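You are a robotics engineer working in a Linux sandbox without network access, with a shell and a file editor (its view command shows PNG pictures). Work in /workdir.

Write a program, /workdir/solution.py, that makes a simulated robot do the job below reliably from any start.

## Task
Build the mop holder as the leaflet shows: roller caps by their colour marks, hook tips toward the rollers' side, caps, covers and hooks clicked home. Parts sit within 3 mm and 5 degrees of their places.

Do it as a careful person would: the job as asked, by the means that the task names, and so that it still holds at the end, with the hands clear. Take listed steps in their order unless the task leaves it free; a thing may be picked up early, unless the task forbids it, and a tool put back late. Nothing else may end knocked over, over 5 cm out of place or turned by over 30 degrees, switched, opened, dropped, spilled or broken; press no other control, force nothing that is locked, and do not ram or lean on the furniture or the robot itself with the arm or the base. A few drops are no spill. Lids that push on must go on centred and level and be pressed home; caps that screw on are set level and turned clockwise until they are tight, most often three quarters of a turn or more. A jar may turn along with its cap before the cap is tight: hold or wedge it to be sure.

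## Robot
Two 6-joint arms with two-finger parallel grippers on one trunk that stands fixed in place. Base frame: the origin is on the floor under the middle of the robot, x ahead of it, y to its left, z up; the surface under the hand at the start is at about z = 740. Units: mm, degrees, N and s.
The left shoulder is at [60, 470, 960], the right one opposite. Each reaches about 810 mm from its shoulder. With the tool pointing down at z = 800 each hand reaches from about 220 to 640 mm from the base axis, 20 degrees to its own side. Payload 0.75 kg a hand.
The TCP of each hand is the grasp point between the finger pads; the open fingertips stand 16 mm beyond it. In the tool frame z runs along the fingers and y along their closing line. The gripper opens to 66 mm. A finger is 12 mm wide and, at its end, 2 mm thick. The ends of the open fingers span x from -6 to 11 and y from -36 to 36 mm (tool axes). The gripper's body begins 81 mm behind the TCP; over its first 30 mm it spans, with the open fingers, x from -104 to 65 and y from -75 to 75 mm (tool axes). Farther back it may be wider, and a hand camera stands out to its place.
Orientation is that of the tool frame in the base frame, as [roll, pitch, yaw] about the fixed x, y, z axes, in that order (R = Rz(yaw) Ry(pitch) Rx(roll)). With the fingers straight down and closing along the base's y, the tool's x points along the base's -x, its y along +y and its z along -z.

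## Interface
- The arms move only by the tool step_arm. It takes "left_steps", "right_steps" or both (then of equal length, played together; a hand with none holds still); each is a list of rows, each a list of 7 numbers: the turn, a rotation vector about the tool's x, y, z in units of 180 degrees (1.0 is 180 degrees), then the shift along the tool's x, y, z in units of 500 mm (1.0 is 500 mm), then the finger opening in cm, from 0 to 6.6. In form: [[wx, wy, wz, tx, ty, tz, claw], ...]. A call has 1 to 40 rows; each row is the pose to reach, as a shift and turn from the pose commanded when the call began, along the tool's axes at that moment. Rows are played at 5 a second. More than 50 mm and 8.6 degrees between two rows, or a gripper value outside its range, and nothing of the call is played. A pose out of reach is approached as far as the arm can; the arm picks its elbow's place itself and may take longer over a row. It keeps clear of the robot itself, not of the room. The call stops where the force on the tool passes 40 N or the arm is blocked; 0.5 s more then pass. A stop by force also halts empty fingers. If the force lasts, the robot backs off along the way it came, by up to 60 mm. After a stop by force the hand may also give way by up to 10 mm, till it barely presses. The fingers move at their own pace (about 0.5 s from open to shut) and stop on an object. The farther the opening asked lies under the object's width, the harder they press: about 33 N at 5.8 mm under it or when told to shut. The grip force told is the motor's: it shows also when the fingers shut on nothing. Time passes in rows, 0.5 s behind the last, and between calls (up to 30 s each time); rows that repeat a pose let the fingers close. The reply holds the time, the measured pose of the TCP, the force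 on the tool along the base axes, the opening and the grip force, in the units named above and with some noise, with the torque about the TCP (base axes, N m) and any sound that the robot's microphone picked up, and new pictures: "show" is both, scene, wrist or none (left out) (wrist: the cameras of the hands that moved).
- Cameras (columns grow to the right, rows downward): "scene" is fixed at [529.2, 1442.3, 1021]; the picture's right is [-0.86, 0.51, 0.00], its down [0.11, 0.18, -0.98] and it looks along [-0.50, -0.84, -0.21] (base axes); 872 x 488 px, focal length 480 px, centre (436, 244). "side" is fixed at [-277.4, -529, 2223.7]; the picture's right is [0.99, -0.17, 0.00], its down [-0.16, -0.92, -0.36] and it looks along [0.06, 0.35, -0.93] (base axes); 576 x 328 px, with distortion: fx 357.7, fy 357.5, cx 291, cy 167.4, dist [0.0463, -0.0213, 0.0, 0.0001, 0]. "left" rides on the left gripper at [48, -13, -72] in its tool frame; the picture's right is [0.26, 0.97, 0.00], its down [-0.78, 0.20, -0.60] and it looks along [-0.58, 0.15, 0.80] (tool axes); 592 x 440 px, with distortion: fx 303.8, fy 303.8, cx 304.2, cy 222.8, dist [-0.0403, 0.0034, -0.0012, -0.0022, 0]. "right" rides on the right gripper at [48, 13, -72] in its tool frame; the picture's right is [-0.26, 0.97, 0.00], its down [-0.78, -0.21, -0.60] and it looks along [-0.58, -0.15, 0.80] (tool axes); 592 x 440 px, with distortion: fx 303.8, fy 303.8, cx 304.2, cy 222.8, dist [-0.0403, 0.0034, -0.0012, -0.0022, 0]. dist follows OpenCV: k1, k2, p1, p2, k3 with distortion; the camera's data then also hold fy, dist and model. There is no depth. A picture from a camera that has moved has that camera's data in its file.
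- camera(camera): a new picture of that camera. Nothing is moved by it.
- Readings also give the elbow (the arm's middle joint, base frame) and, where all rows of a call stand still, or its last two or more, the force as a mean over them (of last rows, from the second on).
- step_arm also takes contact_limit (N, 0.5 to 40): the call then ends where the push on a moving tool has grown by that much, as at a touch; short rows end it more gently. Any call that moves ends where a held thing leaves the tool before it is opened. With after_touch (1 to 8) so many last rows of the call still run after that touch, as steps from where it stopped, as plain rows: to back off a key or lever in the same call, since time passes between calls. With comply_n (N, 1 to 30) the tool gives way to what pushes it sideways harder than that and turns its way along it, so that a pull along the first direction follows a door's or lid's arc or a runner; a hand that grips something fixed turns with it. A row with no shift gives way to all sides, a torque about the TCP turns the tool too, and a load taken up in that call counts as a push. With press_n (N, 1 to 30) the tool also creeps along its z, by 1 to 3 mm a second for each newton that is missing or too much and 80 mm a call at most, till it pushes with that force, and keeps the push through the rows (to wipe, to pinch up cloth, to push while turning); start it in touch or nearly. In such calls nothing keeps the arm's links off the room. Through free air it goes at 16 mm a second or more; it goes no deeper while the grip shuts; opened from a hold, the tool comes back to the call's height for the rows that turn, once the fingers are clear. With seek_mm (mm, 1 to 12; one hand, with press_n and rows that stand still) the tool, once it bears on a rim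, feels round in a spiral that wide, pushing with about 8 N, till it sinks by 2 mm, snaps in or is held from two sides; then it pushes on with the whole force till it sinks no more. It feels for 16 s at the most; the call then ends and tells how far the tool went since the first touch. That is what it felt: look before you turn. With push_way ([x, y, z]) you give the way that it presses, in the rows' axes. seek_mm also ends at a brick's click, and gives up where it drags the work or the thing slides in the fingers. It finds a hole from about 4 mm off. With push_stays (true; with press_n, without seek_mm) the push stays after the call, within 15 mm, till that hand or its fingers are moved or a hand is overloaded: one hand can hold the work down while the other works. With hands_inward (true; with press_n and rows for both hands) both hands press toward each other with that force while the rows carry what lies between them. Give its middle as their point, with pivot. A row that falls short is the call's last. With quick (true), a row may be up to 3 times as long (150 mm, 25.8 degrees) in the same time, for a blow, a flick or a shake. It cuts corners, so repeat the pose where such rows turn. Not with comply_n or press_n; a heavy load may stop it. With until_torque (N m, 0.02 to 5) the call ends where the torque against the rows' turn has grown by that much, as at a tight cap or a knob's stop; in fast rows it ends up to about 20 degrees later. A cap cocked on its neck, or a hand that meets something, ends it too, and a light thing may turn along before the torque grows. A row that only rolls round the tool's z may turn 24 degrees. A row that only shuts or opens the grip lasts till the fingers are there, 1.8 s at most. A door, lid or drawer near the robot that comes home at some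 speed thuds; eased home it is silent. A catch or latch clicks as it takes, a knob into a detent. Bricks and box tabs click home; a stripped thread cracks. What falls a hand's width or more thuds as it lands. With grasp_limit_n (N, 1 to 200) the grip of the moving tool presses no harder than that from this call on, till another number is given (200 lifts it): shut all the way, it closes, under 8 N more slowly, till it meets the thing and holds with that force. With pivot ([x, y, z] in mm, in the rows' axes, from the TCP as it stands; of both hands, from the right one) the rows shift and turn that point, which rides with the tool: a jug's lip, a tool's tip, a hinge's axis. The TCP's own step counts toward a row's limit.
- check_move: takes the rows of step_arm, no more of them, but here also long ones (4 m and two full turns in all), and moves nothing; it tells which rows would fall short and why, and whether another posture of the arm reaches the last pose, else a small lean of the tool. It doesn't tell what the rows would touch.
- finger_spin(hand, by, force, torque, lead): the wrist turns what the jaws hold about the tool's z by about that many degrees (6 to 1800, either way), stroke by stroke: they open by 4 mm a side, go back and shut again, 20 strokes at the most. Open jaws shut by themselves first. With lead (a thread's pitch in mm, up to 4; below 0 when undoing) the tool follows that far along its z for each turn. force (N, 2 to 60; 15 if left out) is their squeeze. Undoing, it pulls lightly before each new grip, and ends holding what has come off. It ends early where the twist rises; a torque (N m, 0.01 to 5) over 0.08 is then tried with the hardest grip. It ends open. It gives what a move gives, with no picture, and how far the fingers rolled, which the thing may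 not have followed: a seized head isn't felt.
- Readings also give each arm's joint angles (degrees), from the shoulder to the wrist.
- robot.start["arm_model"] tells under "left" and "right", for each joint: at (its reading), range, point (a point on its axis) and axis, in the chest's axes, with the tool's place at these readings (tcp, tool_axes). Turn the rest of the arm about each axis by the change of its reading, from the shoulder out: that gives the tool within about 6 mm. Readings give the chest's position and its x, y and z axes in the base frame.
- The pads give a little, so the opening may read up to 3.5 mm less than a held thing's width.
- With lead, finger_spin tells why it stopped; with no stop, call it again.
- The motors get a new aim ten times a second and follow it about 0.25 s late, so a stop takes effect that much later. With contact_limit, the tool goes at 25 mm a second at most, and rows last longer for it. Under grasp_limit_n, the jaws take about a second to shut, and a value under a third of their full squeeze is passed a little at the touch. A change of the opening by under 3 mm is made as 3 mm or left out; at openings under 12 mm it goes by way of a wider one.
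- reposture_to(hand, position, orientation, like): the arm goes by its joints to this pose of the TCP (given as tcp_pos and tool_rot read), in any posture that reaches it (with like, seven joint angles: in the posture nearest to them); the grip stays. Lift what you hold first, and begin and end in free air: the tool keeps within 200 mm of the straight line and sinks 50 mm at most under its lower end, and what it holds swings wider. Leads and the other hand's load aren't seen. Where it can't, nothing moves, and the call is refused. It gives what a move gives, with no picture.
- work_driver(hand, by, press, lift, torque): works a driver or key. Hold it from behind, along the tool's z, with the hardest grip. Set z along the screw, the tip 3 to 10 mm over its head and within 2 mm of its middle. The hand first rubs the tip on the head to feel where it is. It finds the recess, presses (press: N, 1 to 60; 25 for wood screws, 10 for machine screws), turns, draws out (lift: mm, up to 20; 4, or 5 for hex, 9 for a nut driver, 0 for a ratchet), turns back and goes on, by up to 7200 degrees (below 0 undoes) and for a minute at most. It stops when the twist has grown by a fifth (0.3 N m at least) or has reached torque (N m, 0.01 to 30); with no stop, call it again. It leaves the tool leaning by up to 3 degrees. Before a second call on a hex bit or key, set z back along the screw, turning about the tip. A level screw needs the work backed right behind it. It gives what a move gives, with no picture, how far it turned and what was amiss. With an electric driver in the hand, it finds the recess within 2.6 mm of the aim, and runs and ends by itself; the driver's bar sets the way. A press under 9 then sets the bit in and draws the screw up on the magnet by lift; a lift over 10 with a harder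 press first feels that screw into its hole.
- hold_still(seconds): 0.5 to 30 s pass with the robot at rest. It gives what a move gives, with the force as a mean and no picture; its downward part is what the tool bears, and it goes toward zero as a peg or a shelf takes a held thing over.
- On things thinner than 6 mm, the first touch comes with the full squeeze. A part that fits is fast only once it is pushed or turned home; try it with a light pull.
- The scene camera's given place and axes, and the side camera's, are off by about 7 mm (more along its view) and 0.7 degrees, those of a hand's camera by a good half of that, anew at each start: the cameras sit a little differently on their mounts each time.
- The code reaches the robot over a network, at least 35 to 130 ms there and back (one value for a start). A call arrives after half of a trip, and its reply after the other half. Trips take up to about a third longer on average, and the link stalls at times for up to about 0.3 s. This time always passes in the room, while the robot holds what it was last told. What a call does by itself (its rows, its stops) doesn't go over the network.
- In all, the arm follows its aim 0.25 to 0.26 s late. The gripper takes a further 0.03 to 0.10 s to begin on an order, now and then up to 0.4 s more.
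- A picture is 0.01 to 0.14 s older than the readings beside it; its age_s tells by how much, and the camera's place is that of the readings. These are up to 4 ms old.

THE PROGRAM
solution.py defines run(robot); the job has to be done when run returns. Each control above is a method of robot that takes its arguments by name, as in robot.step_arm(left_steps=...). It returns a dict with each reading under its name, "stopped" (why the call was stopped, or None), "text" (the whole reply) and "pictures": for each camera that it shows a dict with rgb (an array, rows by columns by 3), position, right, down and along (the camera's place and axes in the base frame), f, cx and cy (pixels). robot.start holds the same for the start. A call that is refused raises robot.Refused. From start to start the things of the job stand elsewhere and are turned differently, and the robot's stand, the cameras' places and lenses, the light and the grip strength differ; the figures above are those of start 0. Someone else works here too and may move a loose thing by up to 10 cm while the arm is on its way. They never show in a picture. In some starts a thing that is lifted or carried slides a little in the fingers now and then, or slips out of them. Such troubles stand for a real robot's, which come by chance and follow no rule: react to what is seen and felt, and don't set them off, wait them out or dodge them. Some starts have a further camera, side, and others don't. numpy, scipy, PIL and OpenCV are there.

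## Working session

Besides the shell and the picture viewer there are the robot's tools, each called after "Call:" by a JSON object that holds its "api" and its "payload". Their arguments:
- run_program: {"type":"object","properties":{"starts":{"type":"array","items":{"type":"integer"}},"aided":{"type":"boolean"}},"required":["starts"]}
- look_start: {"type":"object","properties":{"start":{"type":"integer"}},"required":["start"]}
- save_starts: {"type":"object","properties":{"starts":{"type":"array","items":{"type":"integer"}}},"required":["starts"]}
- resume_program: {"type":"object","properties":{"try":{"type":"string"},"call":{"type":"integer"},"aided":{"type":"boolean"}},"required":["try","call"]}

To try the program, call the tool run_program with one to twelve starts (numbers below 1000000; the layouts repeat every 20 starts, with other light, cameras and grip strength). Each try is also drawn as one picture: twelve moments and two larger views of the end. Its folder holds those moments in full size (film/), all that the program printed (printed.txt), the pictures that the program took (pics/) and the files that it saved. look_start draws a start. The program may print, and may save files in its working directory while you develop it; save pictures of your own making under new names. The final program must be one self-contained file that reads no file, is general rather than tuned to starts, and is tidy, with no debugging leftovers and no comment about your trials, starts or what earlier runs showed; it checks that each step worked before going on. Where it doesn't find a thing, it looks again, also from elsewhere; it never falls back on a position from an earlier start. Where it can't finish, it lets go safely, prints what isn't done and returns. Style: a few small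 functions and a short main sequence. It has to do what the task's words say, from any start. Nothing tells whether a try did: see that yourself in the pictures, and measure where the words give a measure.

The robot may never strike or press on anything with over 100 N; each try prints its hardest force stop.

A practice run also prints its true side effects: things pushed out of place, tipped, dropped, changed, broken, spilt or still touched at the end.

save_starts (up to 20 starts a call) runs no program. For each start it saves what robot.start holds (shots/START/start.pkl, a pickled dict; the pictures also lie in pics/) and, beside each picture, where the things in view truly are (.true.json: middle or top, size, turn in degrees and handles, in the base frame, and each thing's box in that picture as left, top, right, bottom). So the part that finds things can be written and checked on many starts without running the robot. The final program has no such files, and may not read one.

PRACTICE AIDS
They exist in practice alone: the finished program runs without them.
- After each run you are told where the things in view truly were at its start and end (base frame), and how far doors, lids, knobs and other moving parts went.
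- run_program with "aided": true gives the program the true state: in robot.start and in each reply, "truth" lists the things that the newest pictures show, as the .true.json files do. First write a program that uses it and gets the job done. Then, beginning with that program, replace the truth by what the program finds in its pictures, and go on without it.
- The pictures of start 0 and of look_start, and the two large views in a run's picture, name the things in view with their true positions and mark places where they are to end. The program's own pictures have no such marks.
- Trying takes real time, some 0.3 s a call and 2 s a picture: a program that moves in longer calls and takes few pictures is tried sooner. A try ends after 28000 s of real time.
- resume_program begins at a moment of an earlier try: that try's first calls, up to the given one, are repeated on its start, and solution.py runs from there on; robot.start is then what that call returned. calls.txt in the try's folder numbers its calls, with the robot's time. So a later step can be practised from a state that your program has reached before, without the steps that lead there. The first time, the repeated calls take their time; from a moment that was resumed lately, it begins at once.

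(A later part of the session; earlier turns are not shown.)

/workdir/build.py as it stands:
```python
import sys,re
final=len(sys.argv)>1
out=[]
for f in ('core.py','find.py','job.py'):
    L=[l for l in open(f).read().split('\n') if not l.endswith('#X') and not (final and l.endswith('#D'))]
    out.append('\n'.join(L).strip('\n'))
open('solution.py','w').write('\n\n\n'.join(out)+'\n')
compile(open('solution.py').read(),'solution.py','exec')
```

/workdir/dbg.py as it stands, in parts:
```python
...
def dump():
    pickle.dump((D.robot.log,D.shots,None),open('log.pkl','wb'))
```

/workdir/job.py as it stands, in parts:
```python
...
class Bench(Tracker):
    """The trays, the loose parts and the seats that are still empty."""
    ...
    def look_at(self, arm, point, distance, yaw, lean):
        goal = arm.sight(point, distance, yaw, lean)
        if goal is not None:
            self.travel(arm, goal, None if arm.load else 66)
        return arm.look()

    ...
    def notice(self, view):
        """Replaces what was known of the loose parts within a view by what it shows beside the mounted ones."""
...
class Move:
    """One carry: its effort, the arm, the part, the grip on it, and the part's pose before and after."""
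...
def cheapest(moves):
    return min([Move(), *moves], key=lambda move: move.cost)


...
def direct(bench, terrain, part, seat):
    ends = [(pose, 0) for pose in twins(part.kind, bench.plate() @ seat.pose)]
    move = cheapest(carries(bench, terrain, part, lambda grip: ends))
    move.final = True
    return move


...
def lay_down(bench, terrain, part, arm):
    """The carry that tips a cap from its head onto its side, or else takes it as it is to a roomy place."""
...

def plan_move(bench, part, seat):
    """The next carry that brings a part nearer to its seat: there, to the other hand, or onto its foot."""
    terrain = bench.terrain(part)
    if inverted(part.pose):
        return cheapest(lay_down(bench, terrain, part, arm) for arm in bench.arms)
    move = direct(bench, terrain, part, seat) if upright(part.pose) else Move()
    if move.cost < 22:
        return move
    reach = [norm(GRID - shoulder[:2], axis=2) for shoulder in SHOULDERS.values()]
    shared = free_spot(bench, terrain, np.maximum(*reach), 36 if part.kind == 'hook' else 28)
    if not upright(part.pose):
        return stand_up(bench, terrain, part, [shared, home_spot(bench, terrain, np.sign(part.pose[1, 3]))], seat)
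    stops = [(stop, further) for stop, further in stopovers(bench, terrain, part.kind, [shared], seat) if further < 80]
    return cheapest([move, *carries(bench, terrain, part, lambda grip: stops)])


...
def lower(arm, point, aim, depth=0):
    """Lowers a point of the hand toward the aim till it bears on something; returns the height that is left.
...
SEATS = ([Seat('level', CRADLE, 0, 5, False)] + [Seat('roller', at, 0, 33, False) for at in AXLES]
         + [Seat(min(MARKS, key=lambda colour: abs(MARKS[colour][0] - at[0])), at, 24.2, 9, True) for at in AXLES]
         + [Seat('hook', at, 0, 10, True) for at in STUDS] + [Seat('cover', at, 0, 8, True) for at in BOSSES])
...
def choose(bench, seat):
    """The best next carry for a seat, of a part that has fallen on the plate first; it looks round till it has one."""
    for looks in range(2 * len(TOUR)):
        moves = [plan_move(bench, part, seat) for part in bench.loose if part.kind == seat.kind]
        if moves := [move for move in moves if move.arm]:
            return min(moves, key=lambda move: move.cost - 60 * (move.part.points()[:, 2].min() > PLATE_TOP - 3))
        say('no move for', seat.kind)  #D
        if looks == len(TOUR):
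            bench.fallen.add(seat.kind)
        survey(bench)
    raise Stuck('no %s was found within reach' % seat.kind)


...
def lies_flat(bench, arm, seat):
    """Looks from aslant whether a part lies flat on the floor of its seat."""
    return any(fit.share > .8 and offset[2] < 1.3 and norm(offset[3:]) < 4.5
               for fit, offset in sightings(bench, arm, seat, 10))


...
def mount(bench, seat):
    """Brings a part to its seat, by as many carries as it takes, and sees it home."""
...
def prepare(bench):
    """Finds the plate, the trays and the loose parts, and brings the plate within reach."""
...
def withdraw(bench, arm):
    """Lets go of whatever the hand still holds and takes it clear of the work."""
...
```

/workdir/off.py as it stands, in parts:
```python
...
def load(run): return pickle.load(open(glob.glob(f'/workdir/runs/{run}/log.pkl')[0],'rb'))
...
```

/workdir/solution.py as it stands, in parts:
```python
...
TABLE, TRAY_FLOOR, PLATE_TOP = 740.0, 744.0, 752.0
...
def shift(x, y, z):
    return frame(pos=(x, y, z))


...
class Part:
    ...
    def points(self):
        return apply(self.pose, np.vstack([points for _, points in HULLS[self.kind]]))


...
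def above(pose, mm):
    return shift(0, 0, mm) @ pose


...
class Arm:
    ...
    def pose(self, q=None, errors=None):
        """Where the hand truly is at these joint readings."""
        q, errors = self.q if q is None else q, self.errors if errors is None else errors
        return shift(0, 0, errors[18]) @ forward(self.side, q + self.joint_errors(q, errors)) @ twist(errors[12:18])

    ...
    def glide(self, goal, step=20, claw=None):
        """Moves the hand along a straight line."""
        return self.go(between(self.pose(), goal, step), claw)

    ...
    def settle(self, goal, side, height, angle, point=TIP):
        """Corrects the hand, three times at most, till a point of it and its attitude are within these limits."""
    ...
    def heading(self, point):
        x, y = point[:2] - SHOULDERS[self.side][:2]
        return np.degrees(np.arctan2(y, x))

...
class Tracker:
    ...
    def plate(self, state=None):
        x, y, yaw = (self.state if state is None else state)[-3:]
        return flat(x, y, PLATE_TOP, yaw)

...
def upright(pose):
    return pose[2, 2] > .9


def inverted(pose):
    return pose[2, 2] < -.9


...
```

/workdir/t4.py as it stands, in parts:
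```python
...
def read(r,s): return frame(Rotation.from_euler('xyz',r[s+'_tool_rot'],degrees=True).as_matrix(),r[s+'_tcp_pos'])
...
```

```bash
cd /workdir && python3 - <<'E'
s=open('job.py').read()
s=s.replace('''def plan_move(bench, part, seat):
    """The next carry that brings a part nearer to its seat: there, to the other hand, or onto its foot."""
    terrain = bench.terrain(part)
    if inverted(part.pose):
        return cheapest(lay_down(bench, terrain, part, arm) for arm in bench.arms)
    move = direct(bench, terrain, part, seat) if upright(part.pose) else Move()
    if move.cost < 22:
''','''def on_plate(part):
    return part.points()[:, 2].min() > PLATE_TOP - 3


def plan_move(bench, part, seat):
    """The next carry that brings a part nearer to its seat: there, to the other hand, or onto its foot.

    A part that has fallen on the plate may lie askew, so it is first set down to settle.
    """
    terrain = bench.terrain(part)
    if inverted(part.pose):
        return cheapest(lay_down(bench, terrain, part, arm) for arm in bench.arms)
    move = direct(bench, terrain, part, seat) if upright(part.pose) else Move()
    move.cost += 100 * on_plate(part)
    if move.cost < 22:
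''')
s=s.replace('''move.cost - 60 * (move.part.points()[:, 2].min() > PLATE_TOP - 3))''','''move.cost - 90 * on_plate(move.part))''')
s=s.replace('offset[2] < 1.3 and norm(offset[3:]) < 4.5','offset[2] < 1.1 and norm(offset[3:]) < 3.8')
open('job.py','w').write(s)
E
cat > /tmp/perch2.py <<'E'


def run(robot):
    robot = Rec(robot)
    bench = Bench(robot)
    seat, real = SEATS[0], thread
    side = 1 if robot.start['right_tcp_pos'][2] * 10 % 2 < 1 else -1
    def label(name):
        t = [t for t in robot.truth if t['name'] == 'spirit level']
        say('LABEL', name, [(x['centre'], x['tilt']) for x in t])
    try:
        prepare(bench)
        for name, off in (('biased', None), ('end+', (2.8, 0)), ('end-', (-2.8, 0)), ('biased2', None), ('biased3', None)):
            calls = []
            def fake(arm, goal, depth):
                calls.append(1)
                if len(calls) > 1:
                    return real(arm, goal, depth)
                if name == 'biased':
                    return real(arm, goal @ shift(0, 1.2 * side, 3.5), depth)
                if name == 'biased2':
                    return real(arm, goal @ shift(0, -1.4 * side, 3.5), depth)
                if name == 'biased3':
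                    return real(arm, goal @ shift(1.5 * side, 0, 3.5), depth)
                goal = goal @ shift(*off, 0)
                foot, hand = arm.load.pose[:3, 3], goal @ inv(arm.load.pose)
                arm.glide(above(hand, depth + 7), 3)
                arm.settle(above(hand, depth + 6), 1.5, 3, 1, foot)
                lower(arm, foot, goal[:3, 3], depth)
                return True
            globals()['thread'] = fake
            mount(bench, seat)
            label('%s after %d' % (name, len(calls)))
            bench.placed, bench.empty = [], list(SEATS)
            bench.fallen.add('level')
            point = (bench.plate() @ seat.pose)[:3, 3]
            arm = bench.arms[int(point[1] < 0)]
            bench.notice(bench.look_at(arm, point, 200, arm.heading(point), -15))
            bench.misses.clear()
            if not any(p.kind == 'level' for p in bench.loose):
                say('LABEL lost')
                break
    except Stuck as e:
        say('LABEL stuck', e)
    finally:
        dump()
    for arm in bench.arms:
        withdraw(bench, arm)
E
python3 build.py && cat /tmp/perch2.py >> solution.py && python3 -c "import solution" && grep -n "on_plate" job.py
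```

```text
253:def on_plate(part):
266:    move.cost += 100 * on_plate(part)
582:            return min(moves, key=lambda move: move.cost - 90 * on_plate(move.part))
```

Call:
{"api": "run_program", "payload": {"starts": [1688,1624,1805,1834], "aided": true}}

```text
start 1688: the program ran to its end; ended at 752 s after 603 calls; force stops 0; side effects: none; picture: runs/045_start1688/film.png
truly, at the start (base frame, mm): mop holder plate middle [458.0, 36.0, 763.0], turned -118.0 degrees; rubber roller middle [312.0, 436.0, 756.0], turned -16.0 degrees; rubber roller middle [324.0, 384.0, 756.0], turned 89.0 degrees; rubber roller middle [350.0, 319.0, 756.0], turned -116.0 degrees; rubber roller middle [384.0, 434.0, 756.0], turned 89.0 degrees; rubber roller middle [420.0, 384.0, 756.0], turned 173.0 degrees; rubber roller middle [404.0, 330.0, 756.0], turned -40.0 degrees; spirit level middle [462.0, -433.0, 747.0], turned 148.0 degrees; red roller cap middle [565.0, 424.0, 752.0], turned 1.0 degrees; red roller cap middle [464.0, 433.0, 752.0], turned 89.0 degrees; blue roller cap middle [523.0, 332.0, 752.0], turned 89.0 degrees; blue roller cap middle [484.0, 311.0, 752.0], turned -93.0 degrees; green roller cap middle [524.0, 382.0, 752.0], turned 89.0 degrees; green roller cap middle [464.0, 383.0, 752.0], turned 89.0 degrees; cloth hook middle [348.0, -257.0, 755.0], turned 11.0 degrees; cloth hook middle [345.0, -400.0, 755.0], turned 35.0 degrees
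truly, at the end (base frame, mm): mop holder plate middle [374.0, 23.0, 763.0], turned -89.0 degrees; rubber roller middle [312.0, 436.0, 756.0], turned -16.0 degrees; rubber roller middle [324.0, 384.0, 756.0], turned 89.0 degrees; rubber roller middle [350.0, 319.0, 756.0], turned -116.0 degrees; rubber roller middle [384.0, 434.0, 756.0], turned 89.0 degrees; rubber roller middle [420.0, 384.0, 756.0], turned 173.0 degrees; rubber roller middle [404.0, 330.0, 756.0], turned -40.0 degrees; spirit level middle [398.0, -34.0, 759.0], turned 90.0 degrees; red roller cap middle [565.0, 424.0, 752.0], turned 1.0 degrees; red roller cap middle [464.0, 433.0, 752.0], turned 89.0 degrees; blue roller cap middle [523.0, 332.0, 752.0], turned 89.0 degrees; blue roller cap middle [484.0, 311.0, 752.0], turned -93.0 degrees; green roller cap middle [524.0, 382.0, 752.0], turned 89.0 degrees; green roller cap middle [464.0, 383.0, 752.0], turned 89.0 degrees; cloth hook middle [348.0, -257.0, 755.0], turned 11.0 degrees; cloth hook middle [345.0, -400.0, 755.0], turned 35.0 degrees

start 1624: the program ran to its end; ended at 629 s after 513 calls; force stops 0; side effects: none; picture: runs/045_start1624/film.png
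truly, at the start (base frame, mm): mop holder plate middle [553.0, -15.0, 763.0], turned 89.0 degrees; rubber roller middle [362.0, 371.0, 756.0], turned 172.0 degrees; rubber roller middle [380.0, 322.0, 756.0], turned 95.0 degrees; rubber roller middle [385.0, 272.0, 756.0], turned 95.0 degrees; rubber roller middle [436.0, 377.0, 756.0], turned 95.0 degrees; rubber roller middle [452.0, 328.0, 756.0], turned 57.0 degrees; rubber roller middle [445.0, 278.0, 756.0], turned 95.0 degrees; spirit level middle [376.0, -481.0, 747.0], turned -19.0 degrees; red roller cap middle [575.0, 390.0, 752.0], turned 95.0 degrees; red roller cap middle [515.0, 384.0, 752.0], turned 95.0 degrees; blue roller cap middle [626.0, 325.0, 752.0], turned -54.0 degrees; blue roller cap middle [524.0, 285.0, 752.0], turned 95.0 degrees; green roller cap middle [580.0, 340.0, 752.0], turned 95.0 degrees; green roller cap middle [542.0, 334.0, 752.0], turned 162.0 degrees; cloth hook middle [396.0, -335.0, 766.0], turned -84.0 degrees; cloth hook middle [396.0, -415.0, 766.0], turned -100.0 degrees
truly, at the end (base frame, mm): mop holder plate middle [434.0, -17.0, 763.0], turned 90.0 degrees; rubber roller middle [362.0, 371.0, 756.0], turned 172.0 degrees; rubber roller middle [380.0, 322.0, 756.0], turned 95.0 degrees; rubber roller middle [385.0, 272.0, 756.0], turned 95.0 degrees; rubber roller middle [436.0, 377.0, 756.0], turned 95.0 degrees; rubber roller middle [452.0, 328.0, 756.0], turned 57.0 degrees; rubber roller middle [445.0, 278.0, 756.0], turned 95.0 degrees; spirit level middle [409.0, 40.0, 759.0], turned -89.0 degrees; red roller cap middle [575.0, 390.0, 752.0], turned 95.0 degrees; red roller cap middle [515.0, 384.0, 752.0], turned 95.0 degrees; blue roller cap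 middle [626.0, 325.0, 752.0], turned -54.0 degrees; blue roller cap middle [524.0, 285.0, 752.0], turned 95.0 degrees; green roller cap middle [580.0, 340.0, 752.0], turned 95.0 degrees; green roller cap middle [542.0, 334.0, 752.0], turned 162.0 degrees; cloth hook middle [396.0, -335.0, 766.0], turned -84.0 degrees; cloth hook middle [396.0, -415.0, 766.0], turned -100.0 degrees

start 1805: the program ran to its end; ended at 817 s after 625 calls; force stops 0; side effects: none; picture: runs/045_start1805/film.png
truly, at the start (base frame, mm): mop holder plate middle [500.0, -80.0, 763.0], turned -89.0 degrees; rubber roller middle [340.0, 325.0, 756.0], turned 90.0 degrees; rubber roller middle [340.0, 275.0, 756.0], turned 90.0 degrees; rubber roller middle [296.0, 103.0, 752.0], turned 53.0 degrees; rubber roller middle [400.0, 325.0, 756.0], turned 90.0 degrees; rubber roller middle [400.0, 275.0, 756.0], turned 90.0 degrees; rubber roller middle [400.0, 225.0, 756.0], turned 90.0 degrees; spirit level middle [541.0, -456.0, 751.0], turned -28.0 degrees; red roller cap middle [530.0, 336.0, 752.0], turned 68.0 degrees; red roller cap middle [480.0, 325.0, 752.0], turned 90.0 degrees; blue roller cap middle [540.0, 225.0, 752.0], turned 90.0 degrees; blue roller cap middle [492.0, 173.0, 748.0], turned -108.0 degrees; green roller cap middle [586.0, 246.0, 752.0], turned -21.0 degrees; green roller cap middle [448.0, 288.0, 752.0], turned 11.0 degrees; cloth hook middle [341.0, -378.0, 755.0], turned 1.0 degrees; cloth hook middle [371.0, -491.0, 755.0], turned -28.0 degrees
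truly, at the end (base frame, mm): mop holder plate middle [392.0, -89.0, 763.0], turned -89.0 degrees; rubber roller middle [340.0, 325.0, 756.0], turned 90.0 degrees; rubber roller middle [340.0, 275.0, 756.0], turned 90.0 degrees; rubber roller middle [296.0, 103.0, 752.0], turned 53.0 degrees; rubber roller middle [400.0, 325.0, 756.0], turned 90.0 degrees; rubber roller middle [400.0, 275.0, 756.0], turned 90.0 degrees; rubber roller middle [400.0, 225.0, 756.0], turned 90.0 degrees; spirit level middle [417.0, -145.0, 759.0], turned 91.0 degrees; red roller cap middle [530.0, 336.0, 752.0], turned 68.0 degrees; red roller cap middle [480.0, 325.0, 752.0], turned 90.0 degrees; blue roller cap middle [540.0, 225.0, 752.0], turned 90.0 degrees; blue roller cap middle [492.0, 173.0, 748.0], turned -108.0 degrees; green roller cap middle [586.0, 246.0, 752.0], turned -21.0 degrees; green roller cap middle [448.0, 288.0, 752.0], turned 11.0 degrees; cloth hook middle [341.0, -378.0, 755.0], turned 0.0 degrees; cloth hook middle [371.0, -491.0, 755.0], turned -27.0 degrees

start 1834: the program ran to its end; ended at 668 s after 530 calls; force stops 0; side effects: none; picture: runs/045_start1834/film.png
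truly, at the start (base frame, mm): mop holder plate middle [505.0, -24.0, 763.0], turned 51.0 degrees; rubber roller middle [388.0, 390.0, 756.0], turned 90.0 degrees; rubber roller middle [387.0, 340.0, 756.0], turned 90.0 degrees; rubber roller middle [387.0, 290.0, 756.0], turned 90.0 degrees; rubber roller middle [448.0, 390.0, 756.0], turned 90.0 degrees; rubber roller middle [447.0, 340.0, 756.0], turned 90.0 degrees; rubber roller middle [427.0, 225.0, 752.0], turned -39.0 degrees; spirit level middle [595.0, -348.0, 751.0], turned 22.0 degrees; red roller cap middle [600.0, 404.0, 752.0], turned -60.0 degrees; red roller cap middle [530.0, 409.0, 752.0], turned 57.0 degrees; blue roller cap middle [605.0, 269.0, 752.0], turned 68.0 degrees; blue roller cap middle [513.0, 293.0, 752.0], turned -143.0 degrees; green roller cap middle [587.0, 338.0, 752.0], turned 90.0 degrees; green roller cap middle [527.0, 339.0, 752.0], turned 90.0 degrees; cloth hook middle [416.0, -357.0, 755.0], turned -55.0 degrees; cloth hook middle [398.0, -413.0, 755.0], turned 144.0 degrees
truly, at the end (base frame, mm): mop holder plate middle [431.0, -24.0, 763.0], turned 91.0 degrees; rubber roller middle [388.0, 390.0, 756.0], turned 90.0 degrees; rubber roller middle [387.0, 340.0, 756.0], turned 90.0 degrees; rubber roller middle [387.0, 290.0, 756.0], turned 90.0 degrees; rubber roller middle [448.0, 390.0, 756.0], turned 90.0 degrees; rubber roller middle [447.0, 340.0, 756.0], turned 90.0 degrees; rubber roller middle [427.0, 225.0, 752.0], turned -39.0 degrees; spirit level middle [407.0, 33.0, 759.0], turned 91.0 degrees; red roller cap middle [600.0, 404.0, 752.0], turned -60.0 degrees; red roller cap middle [530.0, 409.0, 752.0], turned 57.0 degrees; blue roller cap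 middle [605.0, 269.0, 752.0], turned 68.0 degrees; blue roller cap middle [513.0, 293.0, 752.0], turned -143.0 degrees; green roller cap middle [587.0, 338.0, 752.0], turned 90.0 degrees; green roller cap middle [527.0, 339.0, 752.0], turned 90.0 degrees; cloth hook middle [416.0, -357.0, 755.0], turned -46.0 degrees; cloth hook middle [398.0, -413.0, 755.0], turned 135.0 degrees
```

```bash
cd /workdir && cp bak/solution_final_038.py solution.py; for d in runs/045*; do echo $d; grep -h "LABEL\|NOT HOME\|BLOCKED\|MISSED\|DROPPED\|SEATED" $d/log.txt | cut -c1-130; done
```

```text
runs/045_start1624
 165    SEATED? 64 0.85 [-0.5  0.2 -0.2 -0.5 -0.2  0.1]
 165 LABEL biased after 1 [([408.0, 37.0, 759.0], 0)]
 220    SEATED? 75 1.00 [-3.4 -0.1  3.4 -0.6  7.3  0.4]
 223    SEATED? 73 0.95 [-3.1 -0.7  1.9  1.9  5.8  0.5]
 223    NOT HOME
 277    SEATED? 64 0.85 [-0.1  0.2 -0.6  0.3  0.2 -0. ]
 277 LABEL end+ after 2 [([409.0, 36.0, 759.0], 0)]
 329    SEATED? 63 0.84 [ 2.  -1.2 -0.8  4.7 -5.9 -0.2]
 332    SEATED? 71 0.92 [ 3.1 -0.5  1.6  1.7 -4.  -0.5]
 332    NOT HOME
 390    SEATED? 66 0.88 [-0.2 -0.2 -0.6  0.2  0.5  0.1]
 390 LABEL end- after 2 [([409.0, 37.0, 759.0], 0)]
 453    SEATED? 66 0.88 [-0.2 -0.  -0.6  0.  -0.  -0. ]
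 453 LABEL biased2 after 1 [([409.0, 39.0, 759.0], 0)]
 508    SEATED? 63 0.84 [-0.5  0.2 -0.  -0.9  0.4  0.2]
 508 LABEL biased3 after 1 [([409.0, 40.0, 759.0], 0)]
runs/045_start1688
 107    SEATED? 11 0.15 [ 0.1 -0.3 -1.   1.8  0.9  0. ]
 110    SEATED? 18 0.24 [-0.3 -0.2 -0.5  1.5 -1.4 -0. ]
 110    NOT HOME
 167    SEATED? 64 0.85 [-0.4 -0.2 -0.6  0.2  0.  -0. ]
 167 LABEL biased after 2 [([404.0, -32.0, 759.0], 0)]
 221    SEATED? 43 0.57 [-0.3  0.   0.7 -0.8  8.3 -0.2]
 224    SEATED? 74 0.95 [-3.8  0.4  1.1 -1.4  6.5 -0.6]
 224    NOT HOME
 277    BLOCKED
 304    SEATED? 65 0.87 [-0.5 -0.  -0.8  0.   0.4 -0.1]
 304 LABEL end+ after 3 [([402.0, -33.0, 759.0], 0)]
 357    SEATED? 77 1.00 [ 1.5  2.   3.4 -1.8  0.2  0.2]
 360    SEATED? 19 0.25 [ 0.6 -0.4 -1.1  2.4  4.4  0. ]
 360    NOT HOME
 424    SEATED? 60 0.80 [ 0.   0.  -0.6 -0.3  0.1 -0. ]
 427    SEATED? 65 0.84 [ 0.3 -0.3  0.5  2.2 -0.1 -0. ]
 427 LABEL end- after 2 [([399.0, -34.0, 759.0], 0)]
 482    SEATED? 64 0.85 [-0.1  0.  -0.6 -0.2 -0.1 -0.1]
 482 LABEL biased2 after 1 [([400.0, -34.0, 759.0], 0)]
 536    SEATED? 67 0.89 [-2.9 -0.2  4.2  2.1  5.7 -0.6]
 539    SEATED? 73 0.94 [-3.6  0.9  1.7 -1.7  6.2 -0.6]
 539    NOT HOME
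 598    SEATED? 65 0.87 [-0.4 -0.1 -0.3  0.3  0.2 -0.1]
 598 LABEL biased3 after 2 [([398.0, -34.0, 759.0], 0)]
runs/045_start1805
 140    SEATED? 77 1.00 [-1.5  1.1  4.7  0.  -1.1 -0.2]
 143    SEATED? 79 1.00 [-1.5  1.1  4.6 -0.3 -0.8 -0.1]
 143    NOT HOME
 207    SEATED? 66 0.87 [-0.3  0.3  0.1  0.8 -0.1 -0.1]
 207 LABEL biased after 2 [([411.0, -146.0, 759.0], 0)]
 261    SEATED? 66 0.86 [-3.6 -0.4  3.   1.4  7.4 -0.7]
 264    SEATED? 66 0.87 [-3.2  1.2 -0.5 -5.2  9.3 -0.2]
 264    NOT HOME
 323    SEATED? 65 0.86 [-0.  -0.1 -0.3  0.7  0.1 -0. ]
 323 LABEL end+ after 2 [([412.0, -145.0, 759.0], 0)]
 372    SEATED? 64 0.83 [ 2.3  1.7 -0.1 -3.8 -8.7  0.2]
 375    SEATED? 76 0.97 [ 3.2  0.6  2.6  0.9 -7.7  0.6]
 375    NOT HOME
 437    SEATED? 67 0.88 [ 0.1  0.4 -0.6  0.3 -0.   0. ]
 437 LABEL end- after 2 [([414.0, -146.0, 759.0], 0)]
 500    SEATED? 66 0.87 [-0.1 -0.1 -0.2  0.9 -0.8 -0. ]
 500 LABEL biased2 after 1 [([415.0, -147.0, 759.0], 0)]
 554    SEATED? 9 0.12 [-0.1 -0.3 -0.7  2.3 -3.1  0.1]
 557    SEATED? 15 0.19 [-1.2 -0.3 -1.   1.6 -8.7  0. ]
 557    NOT HOME
 620    SEATED? 74 0.97 [-0.4  0.7  0.1  1.3 -0.  -0.1]
 620 LABEL biased3 after 2 [([417.0, -145.0, 759.0], 0)]
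runs/045_start1834
 116    SEATED? 67 0.89 [ 0.2 -0.2 -0.2 -0.9 -2.  -0.2]
 116 LABEL biased after 1 [([410.0, 37.0, 759.0], 0)]
 166    SEATED? 76 0.99 [-3.4 -0.1  3.4 -1.4  6.2  0.4]
 169    SEATED? 71 0.91 [-3.7 -0.7  2.   1.1  5.7  0.6]
 169    NOT HOME
 225    SEATED? 63 0.86 [-0.3 -0.  -0.5 -0.3 -0.7 -0.1]
 225 LABEL end+ after 2 [([408.0, 37.0, 759.0], 0)]
 279    SEATED? 66 0.86 [ 0.7 -0.4  1.9  3.9  0.9 -0.2]
 282    SEATED? 73 0.94 [ 2.  -0.1  3.1  2.3  1.  -0.1]
 282    NOT HOME
 350    SEATED? 64 0.86 [ 0.1  0.  -0.5 -0.1 -0.  -0. ]
 350 LABEL end- after 2 [([408.0, 37.0, 759.0], 0)]
 405    SEATED? 76 1.00 [-1.1 -1.2  5.   0.1 -0.3  0.1]
 408    SEATED? 16 0.21 [-0.4  0.4 -1.  -2.4 -2.7  0. ]
 408    NOT HOME
 466    SEATED? 70 0.95 [-0.6 -0.5 -0.1 -0.8  0.2  0.2]
 466 LABEL biased2 after 2 [([408.0, 36.0, 759.0], 0)]
 525    SEATED? 67 0.89 [-0.4 -0.2 -0.5 -0.2  0.3  0. ]
 525 LABEL biased3 after 1 [([407.0, 33.0, 759.0], 0)]
```

```bash
cd /workdir && python3 build.py final && python3 /tmp/lint.py && grep -n "#D\|say(\|note(view\|dbg\|truth\|open(" solution.py; for f in core find job; do cp $f.py bak/${f}_046.py; done; cp solution.py bak/solution_final_046.py
```

```text
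1481 lines
```

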